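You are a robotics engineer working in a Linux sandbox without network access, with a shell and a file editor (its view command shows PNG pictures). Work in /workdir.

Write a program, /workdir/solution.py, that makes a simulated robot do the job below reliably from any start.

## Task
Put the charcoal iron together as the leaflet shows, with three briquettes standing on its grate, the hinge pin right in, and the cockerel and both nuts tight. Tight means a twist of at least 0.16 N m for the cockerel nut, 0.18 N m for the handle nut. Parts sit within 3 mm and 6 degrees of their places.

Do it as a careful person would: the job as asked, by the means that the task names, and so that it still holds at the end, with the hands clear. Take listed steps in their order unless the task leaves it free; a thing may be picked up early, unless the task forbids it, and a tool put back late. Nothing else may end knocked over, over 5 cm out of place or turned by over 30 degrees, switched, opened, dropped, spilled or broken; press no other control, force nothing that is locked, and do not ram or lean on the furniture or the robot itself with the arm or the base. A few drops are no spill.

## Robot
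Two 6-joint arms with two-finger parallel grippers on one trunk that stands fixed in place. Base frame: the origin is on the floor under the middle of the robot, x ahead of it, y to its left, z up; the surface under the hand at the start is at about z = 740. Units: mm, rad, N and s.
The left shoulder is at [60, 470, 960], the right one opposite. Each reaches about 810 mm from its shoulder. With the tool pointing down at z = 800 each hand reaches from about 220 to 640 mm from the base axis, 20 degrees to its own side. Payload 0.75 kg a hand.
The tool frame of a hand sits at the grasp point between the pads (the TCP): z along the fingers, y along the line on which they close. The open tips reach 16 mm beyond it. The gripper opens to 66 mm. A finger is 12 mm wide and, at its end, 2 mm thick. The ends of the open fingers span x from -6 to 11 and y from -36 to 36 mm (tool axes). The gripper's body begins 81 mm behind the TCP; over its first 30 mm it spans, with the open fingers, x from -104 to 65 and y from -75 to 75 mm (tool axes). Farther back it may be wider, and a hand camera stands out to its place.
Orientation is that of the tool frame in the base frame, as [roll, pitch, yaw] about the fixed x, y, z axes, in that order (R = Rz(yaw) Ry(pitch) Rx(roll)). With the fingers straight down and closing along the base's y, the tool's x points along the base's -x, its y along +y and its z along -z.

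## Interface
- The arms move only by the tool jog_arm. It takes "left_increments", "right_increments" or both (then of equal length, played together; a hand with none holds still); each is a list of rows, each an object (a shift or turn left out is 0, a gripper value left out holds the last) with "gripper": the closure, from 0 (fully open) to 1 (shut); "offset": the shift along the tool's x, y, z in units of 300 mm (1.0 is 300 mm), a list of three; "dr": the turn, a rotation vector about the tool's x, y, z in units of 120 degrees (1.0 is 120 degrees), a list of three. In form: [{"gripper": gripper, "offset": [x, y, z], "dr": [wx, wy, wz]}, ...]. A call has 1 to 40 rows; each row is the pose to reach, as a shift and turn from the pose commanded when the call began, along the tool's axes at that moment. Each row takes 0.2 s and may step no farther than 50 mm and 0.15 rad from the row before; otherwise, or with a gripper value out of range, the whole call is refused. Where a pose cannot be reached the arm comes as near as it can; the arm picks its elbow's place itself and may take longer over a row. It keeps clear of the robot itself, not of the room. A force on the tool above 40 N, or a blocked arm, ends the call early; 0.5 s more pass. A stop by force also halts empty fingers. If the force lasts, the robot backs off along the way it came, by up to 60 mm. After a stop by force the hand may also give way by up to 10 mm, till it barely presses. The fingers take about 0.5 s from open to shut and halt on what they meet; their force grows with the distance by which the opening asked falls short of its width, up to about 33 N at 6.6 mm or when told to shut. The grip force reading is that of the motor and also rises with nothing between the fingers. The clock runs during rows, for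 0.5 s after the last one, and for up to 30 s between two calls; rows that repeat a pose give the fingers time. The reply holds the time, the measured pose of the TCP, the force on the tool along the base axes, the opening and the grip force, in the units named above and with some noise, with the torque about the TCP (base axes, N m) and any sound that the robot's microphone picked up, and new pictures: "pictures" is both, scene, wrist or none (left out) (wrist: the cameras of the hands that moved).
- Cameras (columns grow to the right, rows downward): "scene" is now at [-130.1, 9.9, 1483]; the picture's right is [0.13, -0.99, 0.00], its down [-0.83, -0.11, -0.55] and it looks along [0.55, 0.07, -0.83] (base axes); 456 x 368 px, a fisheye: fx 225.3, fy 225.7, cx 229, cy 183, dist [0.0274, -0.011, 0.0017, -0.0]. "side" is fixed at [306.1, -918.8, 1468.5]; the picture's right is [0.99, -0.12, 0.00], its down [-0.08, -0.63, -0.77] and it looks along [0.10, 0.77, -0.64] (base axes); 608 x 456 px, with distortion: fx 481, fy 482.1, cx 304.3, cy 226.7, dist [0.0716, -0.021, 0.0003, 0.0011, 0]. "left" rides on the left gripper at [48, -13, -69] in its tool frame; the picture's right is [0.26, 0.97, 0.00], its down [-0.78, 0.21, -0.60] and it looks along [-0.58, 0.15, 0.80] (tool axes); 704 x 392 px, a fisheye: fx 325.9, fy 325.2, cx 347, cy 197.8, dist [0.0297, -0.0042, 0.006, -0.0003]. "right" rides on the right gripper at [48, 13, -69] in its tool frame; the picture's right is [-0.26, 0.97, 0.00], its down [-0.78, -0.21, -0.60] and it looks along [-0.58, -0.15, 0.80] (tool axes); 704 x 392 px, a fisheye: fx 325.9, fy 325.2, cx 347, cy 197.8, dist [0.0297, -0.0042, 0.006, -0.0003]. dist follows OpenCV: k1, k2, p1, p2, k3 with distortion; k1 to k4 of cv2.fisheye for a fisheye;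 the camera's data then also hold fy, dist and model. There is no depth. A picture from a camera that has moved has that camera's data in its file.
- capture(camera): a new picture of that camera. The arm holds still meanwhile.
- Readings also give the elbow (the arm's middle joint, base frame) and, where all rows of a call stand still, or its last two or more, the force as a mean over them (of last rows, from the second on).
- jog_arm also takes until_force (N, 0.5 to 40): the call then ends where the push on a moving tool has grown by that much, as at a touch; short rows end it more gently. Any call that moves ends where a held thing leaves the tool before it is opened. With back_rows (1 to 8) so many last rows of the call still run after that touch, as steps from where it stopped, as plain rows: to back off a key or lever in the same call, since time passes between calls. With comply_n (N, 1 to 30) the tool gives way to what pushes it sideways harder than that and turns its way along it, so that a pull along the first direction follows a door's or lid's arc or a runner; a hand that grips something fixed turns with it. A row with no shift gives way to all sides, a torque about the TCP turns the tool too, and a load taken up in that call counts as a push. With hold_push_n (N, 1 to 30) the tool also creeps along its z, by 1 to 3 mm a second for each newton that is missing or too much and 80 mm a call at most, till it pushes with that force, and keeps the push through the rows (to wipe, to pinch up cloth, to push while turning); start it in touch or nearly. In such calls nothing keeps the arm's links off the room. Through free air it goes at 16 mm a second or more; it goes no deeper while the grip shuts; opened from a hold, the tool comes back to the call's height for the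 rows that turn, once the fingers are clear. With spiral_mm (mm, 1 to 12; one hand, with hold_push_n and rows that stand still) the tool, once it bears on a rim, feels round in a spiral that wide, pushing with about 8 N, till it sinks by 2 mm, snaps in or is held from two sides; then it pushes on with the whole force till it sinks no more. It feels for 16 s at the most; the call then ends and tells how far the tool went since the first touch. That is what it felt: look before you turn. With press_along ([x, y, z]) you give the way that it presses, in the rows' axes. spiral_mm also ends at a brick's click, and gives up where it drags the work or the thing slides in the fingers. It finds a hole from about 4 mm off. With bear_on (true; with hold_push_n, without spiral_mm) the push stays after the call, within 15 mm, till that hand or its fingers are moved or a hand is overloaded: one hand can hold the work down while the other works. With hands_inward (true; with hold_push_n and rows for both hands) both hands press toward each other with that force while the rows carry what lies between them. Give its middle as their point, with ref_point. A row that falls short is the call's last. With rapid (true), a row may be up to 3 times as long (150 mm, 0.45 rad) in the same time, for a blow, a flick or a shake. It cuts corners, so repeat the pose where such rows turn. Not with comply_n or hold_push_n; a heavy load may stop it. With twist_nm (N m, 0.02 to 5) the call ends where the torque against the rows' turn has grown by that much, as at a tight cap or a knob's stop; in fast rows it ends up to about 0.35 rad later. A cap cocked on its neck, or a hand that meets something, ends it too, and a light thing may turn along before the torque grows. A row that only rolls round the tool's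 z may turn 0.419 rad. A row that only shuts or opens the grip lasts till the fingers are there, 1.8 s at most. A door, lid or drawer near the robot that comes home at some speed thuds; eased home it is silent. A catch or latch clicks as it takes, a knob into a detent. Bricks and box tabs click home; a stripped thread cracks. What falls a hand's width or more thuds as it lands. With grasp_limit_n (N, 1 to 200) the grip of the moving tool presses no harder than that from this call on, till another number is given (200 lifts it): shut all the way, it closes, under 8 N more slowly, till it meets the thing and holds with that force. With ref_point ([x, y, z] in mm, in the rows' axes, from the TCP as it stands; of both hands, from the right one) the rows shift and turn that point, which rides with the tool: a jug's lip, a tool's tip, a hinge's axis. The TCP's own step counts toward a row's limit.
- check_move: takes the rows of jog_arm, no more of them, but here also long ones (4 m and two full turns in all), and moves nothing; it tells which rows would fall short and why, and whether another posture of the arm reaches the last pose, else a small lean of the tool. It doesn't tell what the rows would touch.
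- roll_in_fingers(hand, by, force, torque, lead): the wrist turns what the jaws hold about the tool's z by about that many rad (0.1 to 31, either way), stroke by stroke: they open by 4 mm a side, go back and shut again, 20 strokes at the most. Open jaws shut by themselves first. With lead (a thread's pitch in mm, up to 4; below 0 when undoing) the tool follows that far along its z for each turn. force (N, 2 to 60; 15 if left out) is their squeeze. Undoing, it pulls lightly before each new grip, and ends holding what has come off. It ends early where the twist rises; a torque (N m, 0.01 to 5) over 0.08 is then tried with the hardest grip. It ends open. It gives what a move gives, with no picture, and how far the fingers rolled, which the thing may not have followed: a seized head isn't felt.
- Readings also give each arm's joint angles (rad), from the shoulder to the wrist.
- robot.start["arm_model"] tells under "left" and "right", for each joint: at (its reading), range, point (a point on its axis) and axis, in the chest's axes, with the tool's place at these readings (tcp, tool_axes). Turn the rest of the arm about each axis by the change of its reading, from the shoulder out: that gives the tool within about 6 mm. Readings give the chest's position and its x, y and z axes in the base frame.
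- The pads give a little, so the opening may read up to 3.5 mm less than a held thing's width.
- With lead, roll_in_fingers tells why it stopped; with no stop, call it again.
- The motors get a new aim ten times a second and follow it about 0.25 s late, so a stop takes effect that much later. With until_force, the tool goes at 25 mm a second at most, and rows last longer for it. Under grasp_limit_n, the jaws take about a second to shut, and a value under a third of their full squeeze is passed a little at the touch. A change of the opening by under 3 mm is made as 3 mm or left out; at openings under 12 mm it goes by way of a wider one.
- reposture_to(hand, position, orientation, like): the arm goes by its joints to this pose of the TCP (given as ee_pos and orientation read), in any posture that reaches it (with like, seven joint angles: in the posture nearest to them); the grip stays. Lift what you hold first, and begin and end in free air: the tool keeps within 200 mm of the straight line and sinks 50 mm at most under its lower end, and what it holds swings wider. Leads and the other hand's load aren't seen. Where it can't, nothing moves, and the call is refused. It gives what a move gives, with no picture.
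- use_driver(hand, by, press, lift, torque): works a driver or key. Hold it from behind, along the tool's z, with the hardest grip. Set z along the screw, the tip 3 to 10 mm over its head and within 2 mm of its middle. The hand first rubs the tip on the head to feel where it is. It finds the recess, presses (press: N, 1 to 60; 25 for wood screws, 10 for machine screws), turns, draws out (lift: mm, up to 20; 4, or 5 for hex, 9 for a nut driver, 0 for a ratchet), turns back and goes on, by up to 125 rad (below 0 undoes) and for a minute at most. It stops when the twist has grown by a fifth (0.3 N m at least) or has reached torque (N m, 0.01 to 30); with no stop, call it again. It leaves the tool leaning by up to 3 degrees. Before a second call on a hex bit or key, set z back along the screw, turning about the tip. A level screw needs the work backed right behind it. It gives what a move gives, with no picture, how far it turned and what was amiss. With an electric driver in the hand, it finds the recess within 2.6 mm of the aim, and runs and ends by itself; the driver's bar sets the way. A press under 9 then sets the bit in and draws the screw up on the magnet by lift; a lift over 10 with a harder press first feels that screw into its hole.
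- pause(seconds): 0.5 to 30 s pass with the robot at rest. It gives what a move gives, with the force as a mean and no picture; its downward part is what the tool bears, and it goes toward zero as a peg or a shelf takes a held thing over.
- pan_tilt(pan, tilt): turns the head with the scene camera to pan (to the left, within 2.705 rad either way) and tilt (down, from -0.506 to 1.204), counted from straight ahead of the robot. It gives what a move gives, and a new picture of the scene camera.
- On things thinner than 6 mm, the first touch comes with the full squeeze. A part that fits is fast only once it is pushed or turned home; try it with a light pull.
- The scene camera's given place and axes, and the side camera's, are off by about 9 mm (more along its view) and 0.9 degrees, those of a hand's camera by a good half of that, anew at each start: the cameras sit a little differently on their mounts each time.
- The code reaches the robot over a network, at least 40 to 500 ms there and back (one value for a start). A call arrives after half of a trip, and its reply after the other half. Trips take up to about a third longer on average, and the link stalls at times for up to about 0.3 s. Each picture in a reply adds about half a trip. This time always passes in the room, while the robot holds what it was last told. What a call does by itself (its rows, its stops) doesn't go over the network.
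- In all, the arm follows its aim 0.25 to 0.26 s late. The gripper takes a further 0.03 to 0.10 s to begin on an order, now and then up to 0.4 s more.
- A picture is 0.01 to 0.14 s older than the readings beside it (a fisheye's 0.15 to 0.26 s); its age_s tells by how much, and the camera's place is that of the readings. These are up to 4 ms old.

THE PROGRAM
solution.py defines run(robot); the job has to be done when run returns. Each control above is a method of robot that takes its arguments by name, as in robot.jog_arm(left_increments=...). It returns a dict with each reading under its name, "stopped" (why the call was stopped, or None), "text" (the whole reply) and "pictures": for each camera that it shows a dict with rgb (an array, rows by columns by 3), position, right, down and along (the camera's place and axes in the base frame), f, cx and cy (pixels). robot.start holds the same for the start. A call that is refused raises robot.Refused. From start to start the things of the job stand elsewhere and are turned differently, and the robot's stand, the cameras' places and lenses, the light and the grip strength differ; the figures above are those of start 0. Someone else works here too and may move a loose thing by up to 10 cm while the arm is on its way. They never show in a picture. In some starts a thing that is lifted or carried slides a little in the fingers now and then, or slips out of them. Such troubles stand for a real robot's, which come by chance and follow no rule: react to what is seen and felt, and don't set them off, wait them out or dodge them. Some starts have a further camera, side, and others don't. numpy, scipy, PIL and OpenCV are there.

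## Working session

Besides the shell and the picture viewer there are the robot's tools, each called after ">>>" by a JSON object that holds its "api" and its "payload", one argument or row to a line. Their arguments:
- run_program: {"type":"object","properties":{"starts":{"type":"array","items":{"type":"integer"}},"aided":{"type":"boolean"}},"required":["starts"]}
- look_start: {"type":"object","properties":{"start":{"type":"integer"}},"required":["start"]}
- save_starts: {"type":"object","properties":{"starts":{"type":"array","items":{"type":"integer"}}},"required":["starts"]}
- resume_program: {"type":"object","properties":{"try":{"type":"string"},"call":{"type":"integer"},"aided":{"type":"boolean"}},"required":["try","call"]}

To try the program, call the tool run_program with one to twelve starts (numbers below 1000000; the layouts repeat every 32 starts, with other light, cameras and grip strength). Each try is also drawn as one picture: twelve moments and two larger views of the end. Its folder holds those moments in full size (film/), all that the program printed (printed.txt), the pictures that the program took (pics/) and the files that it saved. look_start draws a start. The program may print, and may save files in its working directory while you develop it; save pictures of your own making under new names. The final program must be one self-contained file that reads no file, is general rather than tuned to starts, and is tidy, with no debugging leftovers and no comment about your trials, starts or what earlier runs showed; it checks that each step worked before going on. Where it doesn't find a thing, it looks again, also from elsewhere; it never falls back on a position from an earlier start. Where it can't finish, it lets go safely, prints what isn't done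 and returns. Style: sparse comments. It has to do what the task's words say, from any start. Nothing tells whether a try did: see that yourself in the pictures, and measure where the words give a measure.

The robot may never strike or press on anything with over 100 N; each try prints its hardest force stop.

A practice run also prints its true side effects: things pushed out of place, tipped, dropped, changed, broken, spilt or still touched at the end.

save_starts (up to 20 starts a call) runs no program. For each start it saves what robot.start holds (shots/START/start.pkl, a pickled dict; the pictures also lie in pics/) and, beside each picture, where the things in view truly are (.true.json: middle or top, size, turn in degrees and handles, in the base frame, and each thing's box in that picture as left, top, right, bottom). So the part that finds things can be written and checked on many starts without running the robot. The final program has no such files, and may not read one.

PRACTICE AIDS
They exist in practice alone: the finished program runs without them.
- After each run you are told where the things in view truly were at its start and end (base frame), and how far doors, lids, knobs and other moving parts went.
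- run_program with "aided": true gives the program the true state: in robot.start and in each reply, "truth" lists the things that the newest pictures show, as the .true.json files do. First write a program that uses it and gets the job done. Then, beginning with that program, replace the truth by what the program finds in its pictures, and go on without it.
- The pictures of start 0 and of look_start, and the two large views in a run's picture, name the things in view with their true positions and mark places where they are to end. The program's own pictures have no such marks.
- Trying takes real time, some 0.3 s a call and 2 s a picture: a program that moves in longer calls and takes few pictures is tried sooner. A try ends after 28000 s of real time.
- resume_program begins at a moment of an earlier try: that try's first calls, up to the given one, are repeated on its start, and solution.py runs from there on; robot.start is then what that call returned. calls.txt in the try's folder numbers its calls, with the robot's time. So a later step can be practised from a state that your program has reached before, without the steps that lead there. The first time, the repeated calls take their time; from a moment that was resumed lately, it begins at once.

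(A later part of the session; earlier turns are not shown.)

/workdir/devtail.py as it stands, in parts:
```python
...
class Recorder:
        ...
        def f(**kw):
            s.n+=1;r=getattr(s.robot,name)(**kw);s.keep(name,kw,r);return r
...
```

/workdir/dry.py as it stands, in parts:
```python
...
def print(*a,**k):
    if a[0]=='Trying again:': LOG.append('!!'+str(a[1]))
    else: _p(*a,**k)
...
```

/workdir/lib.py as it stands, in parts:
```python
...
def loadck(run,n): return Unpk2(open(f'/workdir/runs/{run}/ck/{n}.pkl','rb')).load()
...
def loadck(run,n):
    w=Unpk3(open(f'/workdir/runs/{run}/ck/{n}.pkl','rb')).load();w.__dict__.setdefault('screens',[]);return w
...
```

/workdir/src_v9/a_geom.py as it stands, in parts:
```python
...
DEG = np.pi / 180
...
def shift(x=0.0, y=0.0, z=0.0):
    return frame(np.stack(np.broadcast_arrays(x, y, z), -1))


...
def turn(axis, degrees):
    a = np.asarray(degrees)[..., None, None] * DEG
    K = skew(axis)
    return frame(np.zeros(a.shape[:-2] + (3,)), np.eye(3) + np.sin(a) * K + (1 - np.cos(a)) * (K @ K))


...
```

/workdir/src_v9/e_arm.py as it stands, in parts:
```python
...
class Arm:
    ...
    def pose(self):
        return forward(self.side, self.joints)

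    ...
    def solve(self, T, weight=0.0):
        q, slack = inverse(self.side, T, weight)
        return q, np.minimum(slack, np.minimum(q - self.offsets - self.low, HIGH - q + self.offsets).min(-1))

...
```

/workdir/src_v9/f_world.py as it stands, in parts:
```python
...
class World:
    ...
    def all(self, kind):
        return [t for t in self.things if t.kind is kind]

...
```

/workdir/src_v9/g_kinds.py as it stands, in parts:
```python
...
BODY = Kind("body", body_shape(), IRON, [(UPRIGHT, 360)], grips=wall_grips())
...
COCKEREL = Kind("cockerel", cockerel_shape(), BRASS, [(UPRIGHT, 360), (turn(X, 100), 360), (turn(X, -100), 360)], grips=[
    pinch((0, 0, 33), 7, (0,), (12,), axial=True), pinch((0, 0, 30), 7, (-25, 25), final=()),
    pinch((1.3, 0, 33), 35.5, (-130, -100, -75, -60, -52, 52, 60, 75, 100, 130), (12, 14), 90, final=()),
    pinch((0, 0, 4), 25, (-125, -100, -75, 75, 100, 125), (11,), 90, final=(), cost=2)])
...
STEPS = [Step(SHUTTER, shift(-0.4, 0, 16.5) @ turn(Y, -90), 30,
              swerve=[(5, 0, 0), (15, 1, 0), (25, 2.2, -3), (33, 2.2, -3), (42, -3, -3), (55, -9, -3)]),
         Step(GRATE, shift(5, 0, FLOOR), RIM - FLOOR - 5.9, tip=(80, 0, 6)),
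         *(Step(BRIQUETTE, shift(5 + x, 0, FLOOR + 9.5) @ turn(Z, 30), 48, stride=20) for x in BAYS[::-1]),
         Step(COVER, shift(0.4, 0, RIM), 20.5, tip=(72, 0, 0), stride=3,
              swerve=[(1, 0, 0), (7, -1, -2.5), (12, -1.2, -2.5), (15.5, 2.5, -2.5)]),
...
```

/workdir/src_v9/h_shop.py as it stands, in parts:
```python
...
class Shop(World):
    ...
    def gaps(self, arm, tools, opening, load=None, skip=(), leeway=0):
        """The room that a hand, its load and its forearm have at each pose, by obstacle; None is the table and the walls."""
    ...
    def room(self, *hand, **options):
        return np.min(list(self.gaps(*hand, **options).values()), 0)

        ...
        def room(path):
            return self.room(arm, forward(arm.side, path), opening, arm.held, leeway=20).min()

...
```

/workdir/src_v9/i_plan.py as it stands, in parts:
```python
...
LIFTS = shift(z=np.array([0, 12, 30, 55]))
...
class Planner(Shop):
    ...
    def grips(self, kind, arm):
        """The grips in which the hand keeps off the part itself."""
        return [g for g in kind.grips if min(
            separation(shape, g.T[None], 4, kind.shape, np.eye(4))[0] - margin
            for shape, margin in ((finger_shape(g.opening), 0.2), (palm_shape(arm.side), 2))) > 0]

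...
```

View /workdir/v/a.png

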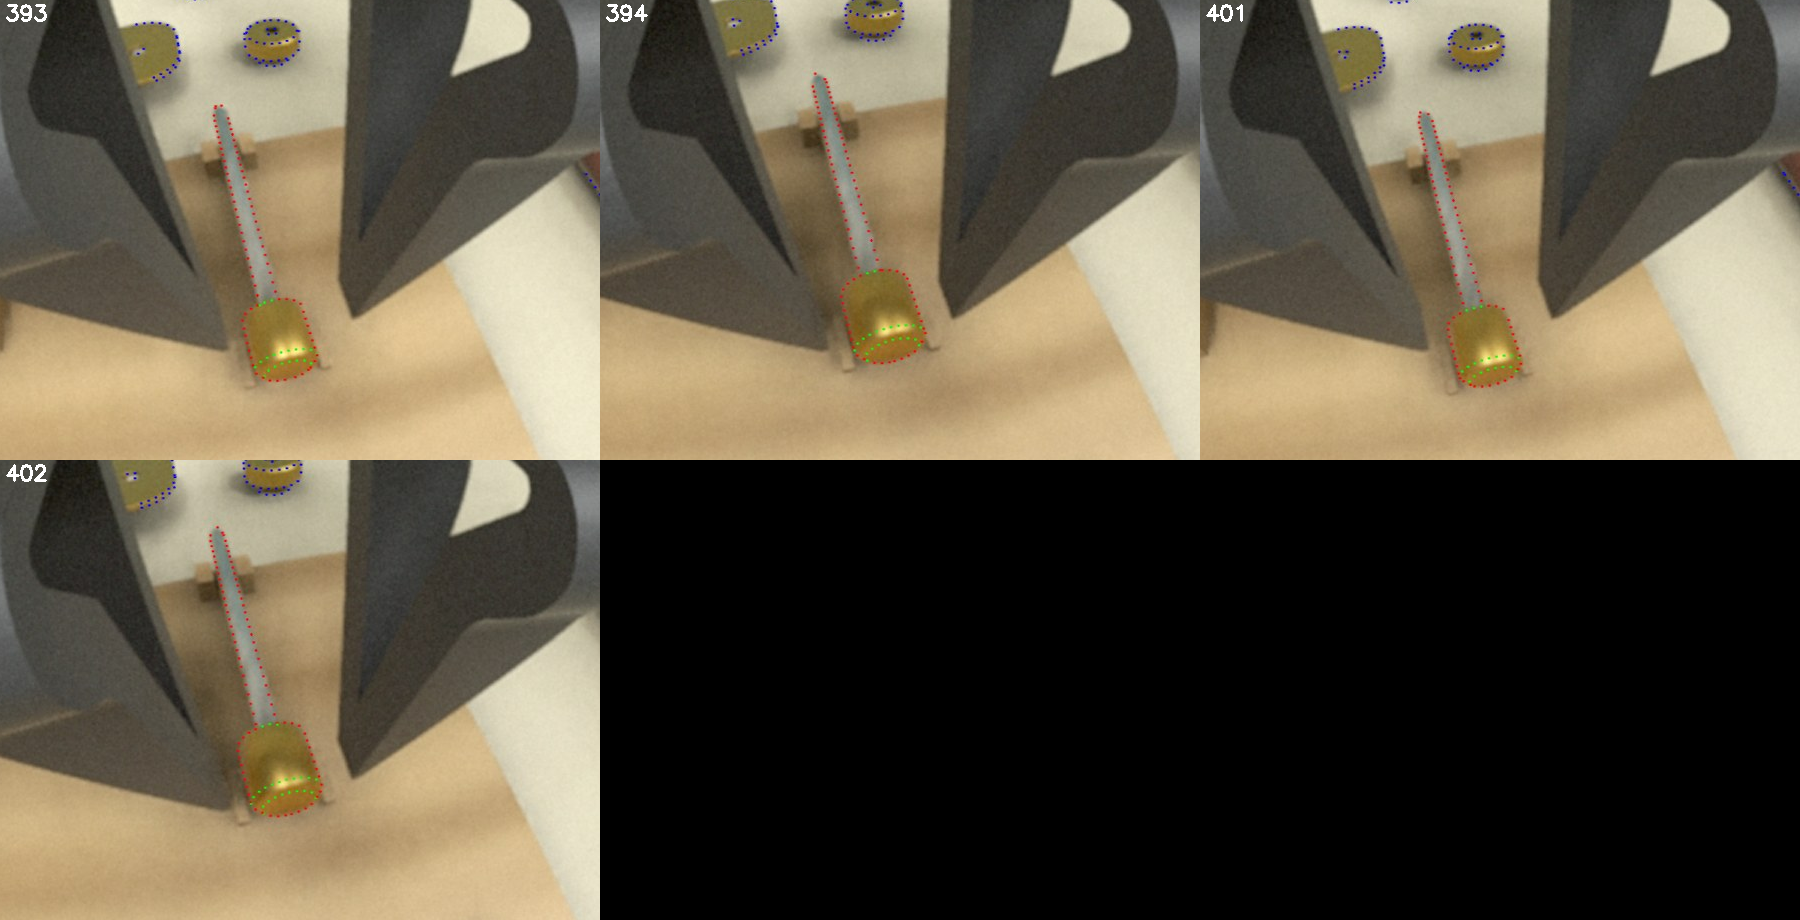

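```bash
cd /workdir; export OMP_NUM_THREADS=1; cat > x5.py <<'E'
exec(open('/workdir/lib.py').read())
w=loadck('033_start194',532);f=w.pending;t=f.thing;arm=f.arm
for g in COCKEREL.grips[:2]:
    T=t.pose@g.T;print({(k.kind.name if isinstance(k,Thing) else str(k)[:5]):round(v.min(),1) for k,v in w.gaps(arm,LIFTS@T,g.release,skip=[t]).items() if v.min()<15},arm.solve(T)[0][5]/DEG)
g=COCKEREL.grips[0]
for out in (0,5):
  for op in (12,17,25):
    T=w.all(BODY)[0].pose@STEPS[7].seat@shift(z=out)@turn(Z,np.arange(0,360,15))@g.T
    print(out,op,w.room(arm,T,op,skip=[t]).round().astype(int))
E
python3 x5.py
```

```text
{'lid': np.float64(2.7)} 92.77226212048369
{'lid': np.float64(-1.0)} -87.22773787951633
0 12 [ 3  3  3  3  3  7  8  7  3  8 15 18 18 18 15  9  3  7  8  7  4  3 11  7]
0 17 [ 3  3  3  3  1  5  7  6  1  8 15 18 18 18 15  9  1  6  7  5  1  3 11  7]
0 25 [ 3  3  3  3 -3  2  3  2 -1  8 15 18 18 18 15  9  0  2  3  2 -3  3 11  7]
5 12 [ 8  8  8  4  5  8  9  8  5  9 15 20 21 20 15  9  5  8  9  8  5  3 11  8]
5 17 [ 8  8  8  4  3  7  8  6  3  9 15 20 21 20 15  9  3  6  8  7  3  4 11  8]
5 25 [ 8  8  8  4 -1  3  4  3  0  9 15 20 21 20 15  9  0  3  4  3 -1  3 11  8]
```

```bash
cd /workdir; ls; wc -l src/*.py; cat mk.sh; cat ed.py
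```

```text
all6.sh
boxfit.py
calls.py
cam.py
dev.py
devtail.py
dry.py
dry0.txt
dry1.txt
dry_all.txt
dry_s0.txt
dry_s1.txt
dw
e1.py
e2.py
e3.py
ed.py
ex0.py
kin.pkl
kin.py
lib.py
mk.sh
models.py
msgs.py
ob.pkl
par.json
pics
plans.pkl
plot.py
reach.py
rec.py
runs
scen.py
scr.py
sheet.py
shots
show.py
slips.py
solution.py
speed.py
src
src_v1
src_v2
src_v3
src_v4
src_v5
src_v6
src_v7
src_v8
src_v9
start0
sv.py
sv1.txt
sv2.txt
sv3.txt
t1.py
t10.py
t11.py
t12.py
t13.py
t14.py
t15.py
t16.py
t17.py
t18.py
t19.py
t2.py
t20.py
t21.py
t22.py
t23.py
t24.py
t25.py
t3.py
t4.py
t5.py
t6.py
t7.py
t8.py
t9.py
t_any.py
truth0.pkl
v
why.py
worlds
x1.py
x2.py
x3.py
x4.py
x5.py
   101 src/a_geom.py
   137 src/b_shape.py
   173 src/c_parts.py
   221 src/d_view.py
   239 src/e_arm.py
   329 src/f_world.py
   137 src/g_kinds.py
   291 src/h_shop.py
   289 src/i_plan.py
   179 src/j_hands.py
   497 src/k_job.py
  2593 total
#!/bin/bash
cd /workdir; cat src/*.py devtail.py > solution.py; echo "STOP_AT,STOP_HELD=${1:-99},${2:-0}" >> solution.py; python3 -c "
exec(open('solution.py').read())" && echo built
def sub(f,a,b,n=1):
    f=f if '.' in f else [x for x in __import__('glob').glob('/workdir/src/*.py') if x.split('/')[-1][0]==f][0]
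    s=open(f).read();assert s.count(a)>=1,(f,a);open(f,'w').write(s.replace(a,b) if n==0 else s.replace(a,b,n))
def cut(f,a,b,new):
    f=f if '.' in f else [x for x in __import__('glob').glob('/workdir/src/*.py') if x.split('/')[-1][0]==f][0]
    s=open(f).read();i=s.index(a);j=s.index(b,i+1) if b else len(s);open(f,'w').write(s[:i]+new+s[j:])
```

```bash
cd /workdir; cat src/k_job.py
```

```text
# The assembly

class Fitting:
    """A part on its way to its seat, turned by one of the turns that leave it the same."""

    def __init__(self, step, thing, same, body, lid):
        self.step, self.thing, self.same, self.arm = step, thing, same, thing.parent
        self.landmark = lid or body
        self.base = body if step.kind in (PIN, COCKEREL) else self.landmark
        self.origin = shift(z=-RIM * (self.base is lid))
        self.tight = self.slipped = False
        self.pushes, self.turned = 0, 0.0

    @property
    def hold(self):
        return inv(self.thing.local) if self.thing.parent is self.arm else self.thing.grip.T

    def place(self, out):
        return self.origin @ self.step.pose(out) @ self.same

    def aim(self, out):
        return self.base.pose @ self.place(out) @ self.hold

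    def wind(self, roll):
        """Turns a nut about its stud so that the wrist holds it with this roll."""
        self.same = turn(Z, self.arm.side * self.arm.solve(self.aim(0))[0][5] / DEG - roll) @ self.same

    @property
    def tip(self):
        return inv(self.same @ self.hold) @ self.step.tip

    @property
    def way_out(self):
        return self.base.pose[:3, :3] @ self.step.way_out

    @property
    def out(self):
        """How far the part is from its seat."""
        return ((self.thing.pose - self.base.pose @ self.place(0)) @ inv(self.same) @ self.step.tip)[:3, 3] @ self.way_out

    @property
    def astray(self):
        """How far the held part is to the side of where it was sent."""
        return norm(np.cross(self.arm.miss(self.tip), self.way_out))


class Fitter(Hands):
    def sight(self, fit, only=True):
        """Looks at the iron and at what the hand holds, and tells how well the iron shows, from 0 to 1."""
        seen = self.inspect(fit.arm, fit.landmark, only=only)
        if only and fit.base is not fit.landmark:
            self.match(self.last_view, fit.base)
        return seen and self.last_view.seen[fit.landmark].score * self.last_view.seen[fit.landmark].share

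    def peek(self, fit):
        """Looks at the iron from two sides, past the fingers and what they hold."""
        arm, seen = fit.arm, False
        moves = np.transpose(mesh(np.arange(-140, 141, 70), np.arange(-140, 141, 70), [25, 70]))
        posts = frame(moves) @ fit.aim(fit.step.entry + 25)
        free = (arm.solve(posts, arm.weight)[1] > 0.05) & (self.room(arm, posts, arm.gap, arm.held) > 15)
        worth = np.array([ok and self.visible(self.last_view, T, fit.landmark) for T, ok in zip(posts, free)])
        worth = worth / (1 + norm(moves, axis=1) / 300)
        for _ in range(2):
            best = worth.argmax()
            if worth[best] > 60:
                self.travel(arm, posts[best])
                seen |= self.sight(fit, False) > 0
            worth *= norm((moves - moves[best])[:, :2], axis=1) > 130
        return seen

    def watch(self, fit):
        """Has the other hand look from the side at the held part and the iron."""
        worker, arm = fit.arm, self.other(fit.arm)
        point = fit.thing.pose[:3] @ inv(fit.same) @ fit.step.tip[:, 3]
        own = point - (worker.pose @ worker.mount)[:3, 3]
        self.screens = [(hand_shape(round(worker.gap), worker.side, carry(inv(worker.pose), worker.elbow)), worker.pose)]
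        arm.grip(OPEN)
        view = self.snap(arm)

        def apart(T):
            return worker.side * carry(T - worker.pose, -HAND * Z)[1] > 170 and self.room(arm, T[None], OPEN)[0] > 35

        def worth(T):
            across = norm(np.cross(unit(own), unit(point - (T @ arm.mount)[:3, 3])))
            return across ** 2 * np.sqrt(self.visible(view, T, fit.thing) * self.visible(view, T, fit.landmark))

        posts = [T for far in (190, 260) for T in islice(filter(apart, self.outlooks(arm, point, far, slant=60)), 50)]
        post = max(posts, key=worth, default=None)
        if post is not None and worth(post) > 20:
            self.parked.discard(arm)
            self.go(arm, post, rest=3, pictures="wrist")
            worker.take(arm.reply)
            view = self.snap(arm)
            TRACE(self, 'watch', fit)
            if self.spot(view, fit.landmark):
                self.unsettle(fit.thing, 0.7, 1)
                self.spot(view, fit.thing)
            TRACE(self, 'look', view, [fit.landmark, fit.thing], True)
            TRACE(self, 'watch', fit)
            self.park(arm)
            worker.take(arm.reply)
        self.screens = []

    def approach(self, fit):
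        """Brings a held part to where it is about to mate."""
        arm, entry = fit.arm, fit.step.entry
        self.travel(arm, fit.aim(entry + 25))
        shown = self.sight(fit, False)
        hidden = shown < (0.25 if fit.landmark.kind is COVER or fit.step.kind is COVER else 0.11)
        if hidden:
            if not self.peek(fit) and not shown:
                self.lose(fit.base.root)
                raise Trouble("the iron is not where it was")
            self.go(arm, fit.aim(entry + 25), rest=3)
        for out in (13, 6.5):
            arm.tune()
            self.glide(arm, fit.aim(entry + out), 8, rest=3, pictures="wrist" if out < 10 or not hidden else "none")
            if not hidden:
                self.sight(fit)
            elif out < 10:
                self.inspect(arm, only=True)
        arm.tune()
        if fit.thing.fumbles or fit.step.kind is PIN:
            self.watch(fit)
        self.line_up(fit, entry + 3)

    def line_up(self, fit, out):
        """Comes to rest short of the seat, and does so anew till the soft joints stand where they should."""
        arm = fit.arm
        for _ in range(4):
            self.glide(arm, fit.aim(out), 4)
            arm.tune()
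            TRACE(self, 'approach', arm, arm.miss(fit.tip))
            if fit.astray < 1.1 and abs(fit.out - out) < 2:
                return
            self.glide(arm, fit.aim(out + 6), 4)
            arm.tune()

    def feel(self, fit, out, radius):
        """Circles under a light push, so that the part finds its way in."""
        a = np.linspace(0, 6 * np.pi, 22)[1:]
        r = radius * np.interp(a, np.pi * np.array([0, 4, 5.4, 6]), [0.25, 1, 1, 0])
        u = unit(np.cross(fit.way_out, fit.base.pose[:3, 0]))
        circles = np.outer(r * np.cos(a), u) + np.outer(r * np.sin(a), np.cross(u, fit.way_out))
        moves = frame(circles)
        if fit.step.kind is COVER and out < 11:  # its tongue is between the lugs, so only its nose can go sideways
            swings = shift(0.6 * r * np.sin(a)) @ turn(Z, r * np.cos(a) / FRONT_STUD / DEG)
            moves = fit.base.pose @ swings @ inv(fit.base.pose)
        fit.arm.play(fit.arm.solve(moves @ fit.aim(out))[0], rest=2)
        self.require_free(fit.arm)

    def slide(self, fit, start, end):
        """Pushes a held part along its way, at first by a short step, and tells how far from its seat it has got."""
        step, arm = fit.step, fit.arm
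        second = max(start - min(step.stride, 4), end)
        for out in [start, *np.linspace(second, end, int(np.ceil((second - end) / step.stride)) + 1)]:
            self.glide(arm, fit.aim(out), 4 if out >= second else 0.3 * step.stride + 1)
            TRACE(self, 'slide', arm, out, arm.miss(fit.tip), fit.out - out)
            for radius in (2, 3.5):
                if fit.out > out + 3:
                    self.feel(fit, max(out, fit.out - 5), radius)
                    self.glide(arm, fit.aim(max(out, fit.out - 5)), 4)
                    TRACE(self, 'felt', arm, out, arm.miss(fit.tip), fit.out - out)
            if fit.astray > 5 and step.kind is not PIN:
                self.withdraw(fit, "went astray")
            if fit.out > out + 6 or (fit.out > out + 3.5 and out == second):
                break
        return fit.out

    def withdraw(self, fit, why):
        fit.thing.fumbles += 1
        self.loosen(fit.thing, 1, 2)
        self.glide(fit.arm, fit.aim(fit.step.entry + 15), 8)
        raise Trouble(f"the {fit.step.kind.name} {why}")

    def push_home(self, fit, start):
        arm, step = fit.arm, fit.step
        out, near = self.slide(fit, start, step.drop or 4), step.drop + (7 if step.kind is BRIQUETTE else 3.5)
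        for again in (False, True):
            if out < 9 and not step.drop and (out > near or not again):
                if again:
                    self.feel(fit, out - 5, 3.5)
                out = self.bear(arm, fit.aim(0), fit.tip, fit.way_out, (1, 3.5, 6, 8.5)[:3 if step.kind is PIN else 4])
        if out > near:
            self.withdraw(fit, f"stuck {out:.0f} mm from its seat")
        fit.slipped = arm.emptied
        self.let_go(arm, fit.thing.grip.release, fit.way_out)
        self.attach(fit)
        self.rise(arm, 22 + step.entry * step.way_out[2])

    def attach(self, fit):
        """From here on the part counts as lying in its seat, in the grip that it was last held in."""
        kind, T = fit.step.kind, fit.same @ fit.hold @ inv(fit.thing.grip.T)
        fit.same = turn(Z, heading(T[:, 0])) if kind in STROKES else min(kind.same, key=lambda S: norm((S - T)[:3, :3]))
        fit.arm.held = None
        play = ((0.4, 0.5, 0.1), (0.05, 0.05, 0.3)) if kind is COVER else ((1, 1, 0.3), (0.2, 0.2, 0.7))
        self.put(fit.thing, fit.base, fit.place(0), *play)

    def screw(self, fit, degrees, **options):
        """Turns a held nut clockwise about its own axis, wherever in the fingers that lies."""
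        arm = fit.arm
        arm.regain_step()
        start = forward(arm.side, arm.goal)
        axis = frame((start @ fit.tip)[:3, 3])
        turns = turn(Z, -np.linspace(0, degrees, int(abs(degrees) / 6) + 2)[1:])
        arm.play(arm.solve(axis @ turns @ inv(axis) @ start)[0], rest=2, **options)
        fit.wind(arm.wrist)

    def start_thread(self, fit):
        """Sets a nut on its stud, gives it a first turn, and tries with a light pull whether the thread has caught."""
        arm, entry = fit.arm, fit.step.entry
        for radius in (0, 2, 3.5):
            if radius:
                self.feel(fit, fit.out - 5, radius)
            self.bear(arm, fit.aim(entry - 4), fit.tip, Z, np.arange(0, entry, 2.5))
            if fit.out < entry - 2:
                break
        else:
            self.withdraw(fit, "did not go on its stud")
        for push in (4.5, 7):
            self.glide(arm, fit.aim(fit.out - push), 4)
            self.screw(fit, 2 * WIND, twist_nm=TWIST)
            cocked, out, there = arm.halted, fit.out, arm.pose
            self.glide(arm, shift(z=4.5) @ there, 3)
            TRACE(self, 'pulled', arm, cocked, out, fit.out - out)
            if not cocked and fit.out < out + 2.2:
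                return self.glide(arm, shift(z=-1) @ there, 3)
            self.screw(fit, -WIND - arm.wrist)
        self.withdraw(fit, "did not catch on its thread")

    def tighten(self, fit):
        """Turns a held nut stroke by stroke, at first briskly, till its twist has stopped the wrist twice running."""
        arm, thing = fit.arm, fit.thing
        (sweep, height, lift, opening), resisted, drift = STROKES[thing.kind], False, np.zeros(3)
        self.attach(fit)
        for _ in range(int(360 / sweep * fit.step.entry)):
            arm.grip(opening)
            if arm.wrist > WIND - 50:
                self.rise(arm, lift, rest=0, pictures="none")
                arm.roll(-min(sweep, arm.wrist + WIND), rest=0, twist_nm=1.5 * TWIST)
                if arm.halted:
                    break
            fit.wind(arm.wrist)
            self.glide(arm, frame(drift) @ fit.aim(height), 10, rest=1)
            if arm.miss()[2] < -9:
                break
            self.close(arm, thing.kind, thing.grip)
            stroke = min(WIND - arm.wrist, sweep)
            fit.turned += stroke
            arm.roll(stroke, 21 if fit.turned < 3.6 * 360 and not resisted else 8, twist_nm=TWIST)
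            TRACE(self, 'stroke', arm, arm.wrist, arm.miss(), str(arm.reply[arm.name + '_ft_torque']), arm.halted, drift)
            fit.wind(arm.wrist)
            thing.local, drift = fit.place(0), drift - 0.35 * arm.miss() * [1, 1, 0]
            before, resisted = resisted, "torque grew" in (arm.reply["stopped"] or "")
            fit.tight = before and resisted
            if fit.tight or (arm.halted and not resisted):
                break
        arm.grip(opening)
        self.rise(arm, 20 + lift)
        self.unsettle(fit.base, 1.5, 1)

    def gauge(self, fit, limit):
        """How far from its seat a part is seen to be, from several sides if that seems too far; None if it is unseen."""
        arm, thing, views, out = fit.arm, fit.thing, [], None

        def suppose(guess):
            out, fit.same = guess
            self.put(thing, fit.base, frame(out * fit.step.way_out) @ fit.place(0), 1 + 2 * abs(fit.way_out),
                     (1.5, 1.5, 6 if thing.kind in STROKES else 1.5))
            seen = self.match(views[-1], thing, use=False)
            return seen.good * seen.score * seen.count / (seen.count + 30) - 0.04 * (out > 0)

        while len(views) < 3 and (out is None or out > limit):
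            if views:
                posts = list(islice(self.outlooks(arm, thing.centre, 170, views, 40), 25))
                self.travel(arm, max(posts, key=lambda T: self.visible(views[-1], T, thing), default=arm.pose), OPEN)
            views.append(self.snap(arm))
            self.spot(views[-1], fit.landmark)
            turns = turn(Z, np.arange(0, 360 if thing.kind is COCKEREL and len(views) > 1 else 1, 15)) @ fit.same
            suppose(max(product(np.arange(0, fit.step.entry + 5, 6), turns), key=suppose))
            seen = self.match(views[-1], thing)
            TRACE(self, 'look', views[-1], [thing], seen)
            TRACE(self, 'seated', thing, untwist(fit.origin @ inv(fit.place(0) @ inv(fit.step.seat @ fit.same)) @ thing.local @ inv(fit.place(0))) * [0, 0, 0, 1, 1, 1] + np.r_[((thing.local - fit.place(0)) @ inv(fit.same) @ fit.step.tip)[:3, 3], 0, 0, 0], seen)
            if seen.good and seen.score > 0.38:
                out = fit.out
        return out

    def confirm(self, fit):
        """Tells whether a part that was let go is home. If not, it is taken again and pushed or turned on."""
        step, thing = fit.step, fit.thing
        limit = 1.5 if step.kind is PIN else step.drop + 2.5
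        out = self.gauge(fit, limit)
        if out is None:
            self.lose(thing)
            self.recover_lost()
            if fit.slipped or step.kind not in self.missing():
                raise Trouble(f"the {step.kind.name} has fallen off")
            fit.thing = self.add(step.kind, np.eye(4), 0, 0)
            fit.thing.grip, thing = thing.grip, fit.thing
            self.attach(fit)
        home = out is None or out < limit + 2.5 * fit.pushes
        if home and (fit.tight or step.kind not in STROKES):
            self.attach(fit)
            self.match(self.last_view, thing)
            return True
        fit.pushes += 1
        if step.kind in STROKES:
            holds = product([grip for grip in step.kind.grips if grip.final], step.kind.same)
            self.grasp(thing, fit.arm, *min(holds, key=lambda h: abs(fit.arm.solve(thing.pose @ h[1] @ h[0].T)[0][5])))
            self.tighten(fit)
        else:
            self.grasp(thing, fit.arm, thing.grip, np.eye(4))
            self.push_home(fit, max(fit.out - 5, step.drop or 4))
        return False


class Job(Fitter):
    def __init__(self, robot):
        super().__init__(robot)
        self.surveyed, self.placed, self.bench = False, False, None
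        self.fitted, self.pending, self.examined, self.awkward = [], None, [], []
        self.setbacks = Trouble, robot.Refused

    def body(self):
        body = self.need(BODY)
        for thing in self.fitted:
            if thing.parent not in self.things:
                thing.parent = body
        return body

    def goal(self, kind, body_pose):
        return body_pose @ next(step for step in STEPS[len(self.fitted):] if step.kind is kind).seat

    def clear_away(self, thing, body_pose):
        """Sets a thing down where it is out of the way."""
        for _ in range(6):
            chain = self.plan(thing, self.goal(thing.kind, body_pose))
            TRACE(self, 'plan', thing, chain)
            if thing.parent:
                self.set_down(thing, chain[1].pose if chain else self.anywhere(thing))
                if not chain or len(chain) == 2 or thing not in self.things:
                    return
            elif chain:
                self.take(thing, chain[0])
            else:
                raise Trouble(f"the {thing.kind.name} cannot be moved aside")

    def place_body(self):
        """Takes one step toward having the body where both arms can work on it; true once it is there."""
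        for arm in self.arms:
            if arm.held:
                self.clear_away(arm.held, self.body().pose)
        body = self.body()
        if self.bench is None:
            self.bench = self.bench_costs(STEPS[max(len(self.fitted), COVER_STEP + 1):])
            if not self.lidded():
                later = np.minimum(self.bench, 2 + minimum_filter(self.bench, (7, 19, 1), mode="nearest"))
                self.bench = later + self.bench_costs(STEPS[len(self.fitted):COVER_STEP + 1])
        moves = self.plan_drags(body.pose, self.bench + spoilt(self.awkward), {key for key, n in self.failures.items() if n > 1.2})
        TRACE(self, 'drags', body, moves)
        end = moves[-1].path[-1] if moves else body.pose
        self.reserved = [carry(T, BODY.shape.corners * [1.1, 1.3, 1]) for move in moves for T in move.path]
        crowds = [[t for i, t in enumerate(self.loose_things()) if move.crowd >> i & 1] for move in moves]
        hemmed = self.hemmed_in(end) if self.lidded() else []
        self.reserved.append(carry(end, WIDE_BERTH if hemmed else ELBOW_ROOM))
        movable = next((t for crowd in [*crowds, hemmed] for t in crowd if self.plan(t, self.goal(t.kind, end))), None)
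        if movable:
            self.clear_away(movable, end)
        elif moves and crowds[0]:
            self.stuck += crowds[0]
        elif hemmed and not moves and len(self.awkward) < 3:
            self.awkward.append(body.pose)
        else:
            self.stuck = []
            for move in moves[:1]:
                self.drag(body, move)
            return not moves
        return False

    def make_way(self, step, thing):
        """Does something about a part that no way leads from to its seat."""
        body = self.body()
        goal = body.pose @ step.seat
        others = [t for t in self.loose_things() if t is not thing]
        for link in self.plan(thing, goal, body.pose @ step.way @ inv(goal), others) or ():
            for other in others:
                if link.gaps[other] < 1.5:
                    self.reserved.append(carry(other.pose, other.shape.corners))
                    return self.clear_away(other, body.pose)
        if thing in self.examined and thing.kind in (SHIELD, HANDLE) and not self.within_reach(thing):
            return self.rake(thing)
        if thing in self.examined and step.number <= SHIELD_STEP:
            self.awkward.append(body.pose)
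            self.placed, self.bench = False, None
        self.examined.append(thing)
        self.margin = -1
        self.examine(thing)
        raise Trouble(f"no way was found to bring the {step.kind.name} to its seat")

    def advance(self, step):
        """Takes one step toward having a part in its seat."""
        thing, body = self.need(step.kind), self.body()
        goal = body.pose @ step.seat
        way = body.pose @ step.way @ inv(goal)
        chain = self.plan(thing, goal, way)
        TRACE(self, 'plan', thing, chain)
        if chain is None and thing.parent:
            self.clear_away(thing, body.pose)
        elif chain is None:
            self.make_way(step, thing)
        elif thing.parent is None:
            self.take(thing, chain[0])
        elif len(chain) > 2:
            self.set_down(thing, chain[1].pose)
        else:
            self.fit(Fitting(step, thing, chain[1].same, body, self.lidded()))

    def fit(self, fit):
        if fit.step.kind in STROKES:
            fit.wind(-WIND)
            self.approach(fit)
            self.start_thread(fit)
            self.pending = fit
            self.tighten(fit)
        else:
            self.approach(fit)
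            self.pending = fit
            self.push_home(fit, fit.step.entry - 5)

    def act(self):
        """Does the next thing that there is to do."""
        if not self.surveyed:
            self.first_survey()
            self.surveyed = True
        elif self.pending:
            if self.confirm(self.pending):
                self.fitted.append(self.pending.thing)
                self.pending, self.margin = None, MARGIN
                if self.fitted[-1].kind is COVER:
                    self.placed, self.bench = False, None
        elif not self.placed:
            self.placed = self.place_body()
        else:
            self.advance(STEPS[len(self.fitted)])

    def recover(self):
        self.screens = []
        for body in self.all(BODY):
            self.unsettle(body, 2, 1.5)
        for arm in self.arms:
            if arm.emptied:
                if self.pending:
                    self.pending.slipped = True
                    self.attach(self.pending)
                else:
                    self.lose(arm.held)
                arm.grip(20)
        if self.pending and self.pending.thing.parent is not self.pending.base:
            self.pending = None

    def work(self):
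        """Tells whether all steps were done; each gets a limited number of actions and second tries."""
        actions, troubles = Counter(), Counter()
        while (done := len(self.fitted)) < len(STEPS) and actions[done] < 60 and troubles[done] < 12:
            TRACE(self, 'step')
            actions[done] += 1
            try:
                self.act()
            except self.setbacks as trouble:
                print("Trying again:", trouble)
                troubles[done] += 1
                self.recover()
        return done == len(STEPS)

    def retire(self):
        """Puts down whatever is still held, and takes the hands away."""
        for arm in self.arms:
            for attempt in range(4):
                with suppress(*self.setbacks):
                    self.recover()
                    if arm.held and attempt < 2:
                        self.clear_away(arm.held, self.body().pose)
                    elif arm.held:
                        self.set_down(arm.held, self.anywhere(arm.held))
                    self.park(arm)


def run(robot):
    job = Job(robot)
    finished = job.work()
    job.retire()
    if finished:
        print("The iron is put together.")
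    else:
        print("Not done:", ", ".join(step.kind.name for step in STEPS[len(job.fitted):]))
```

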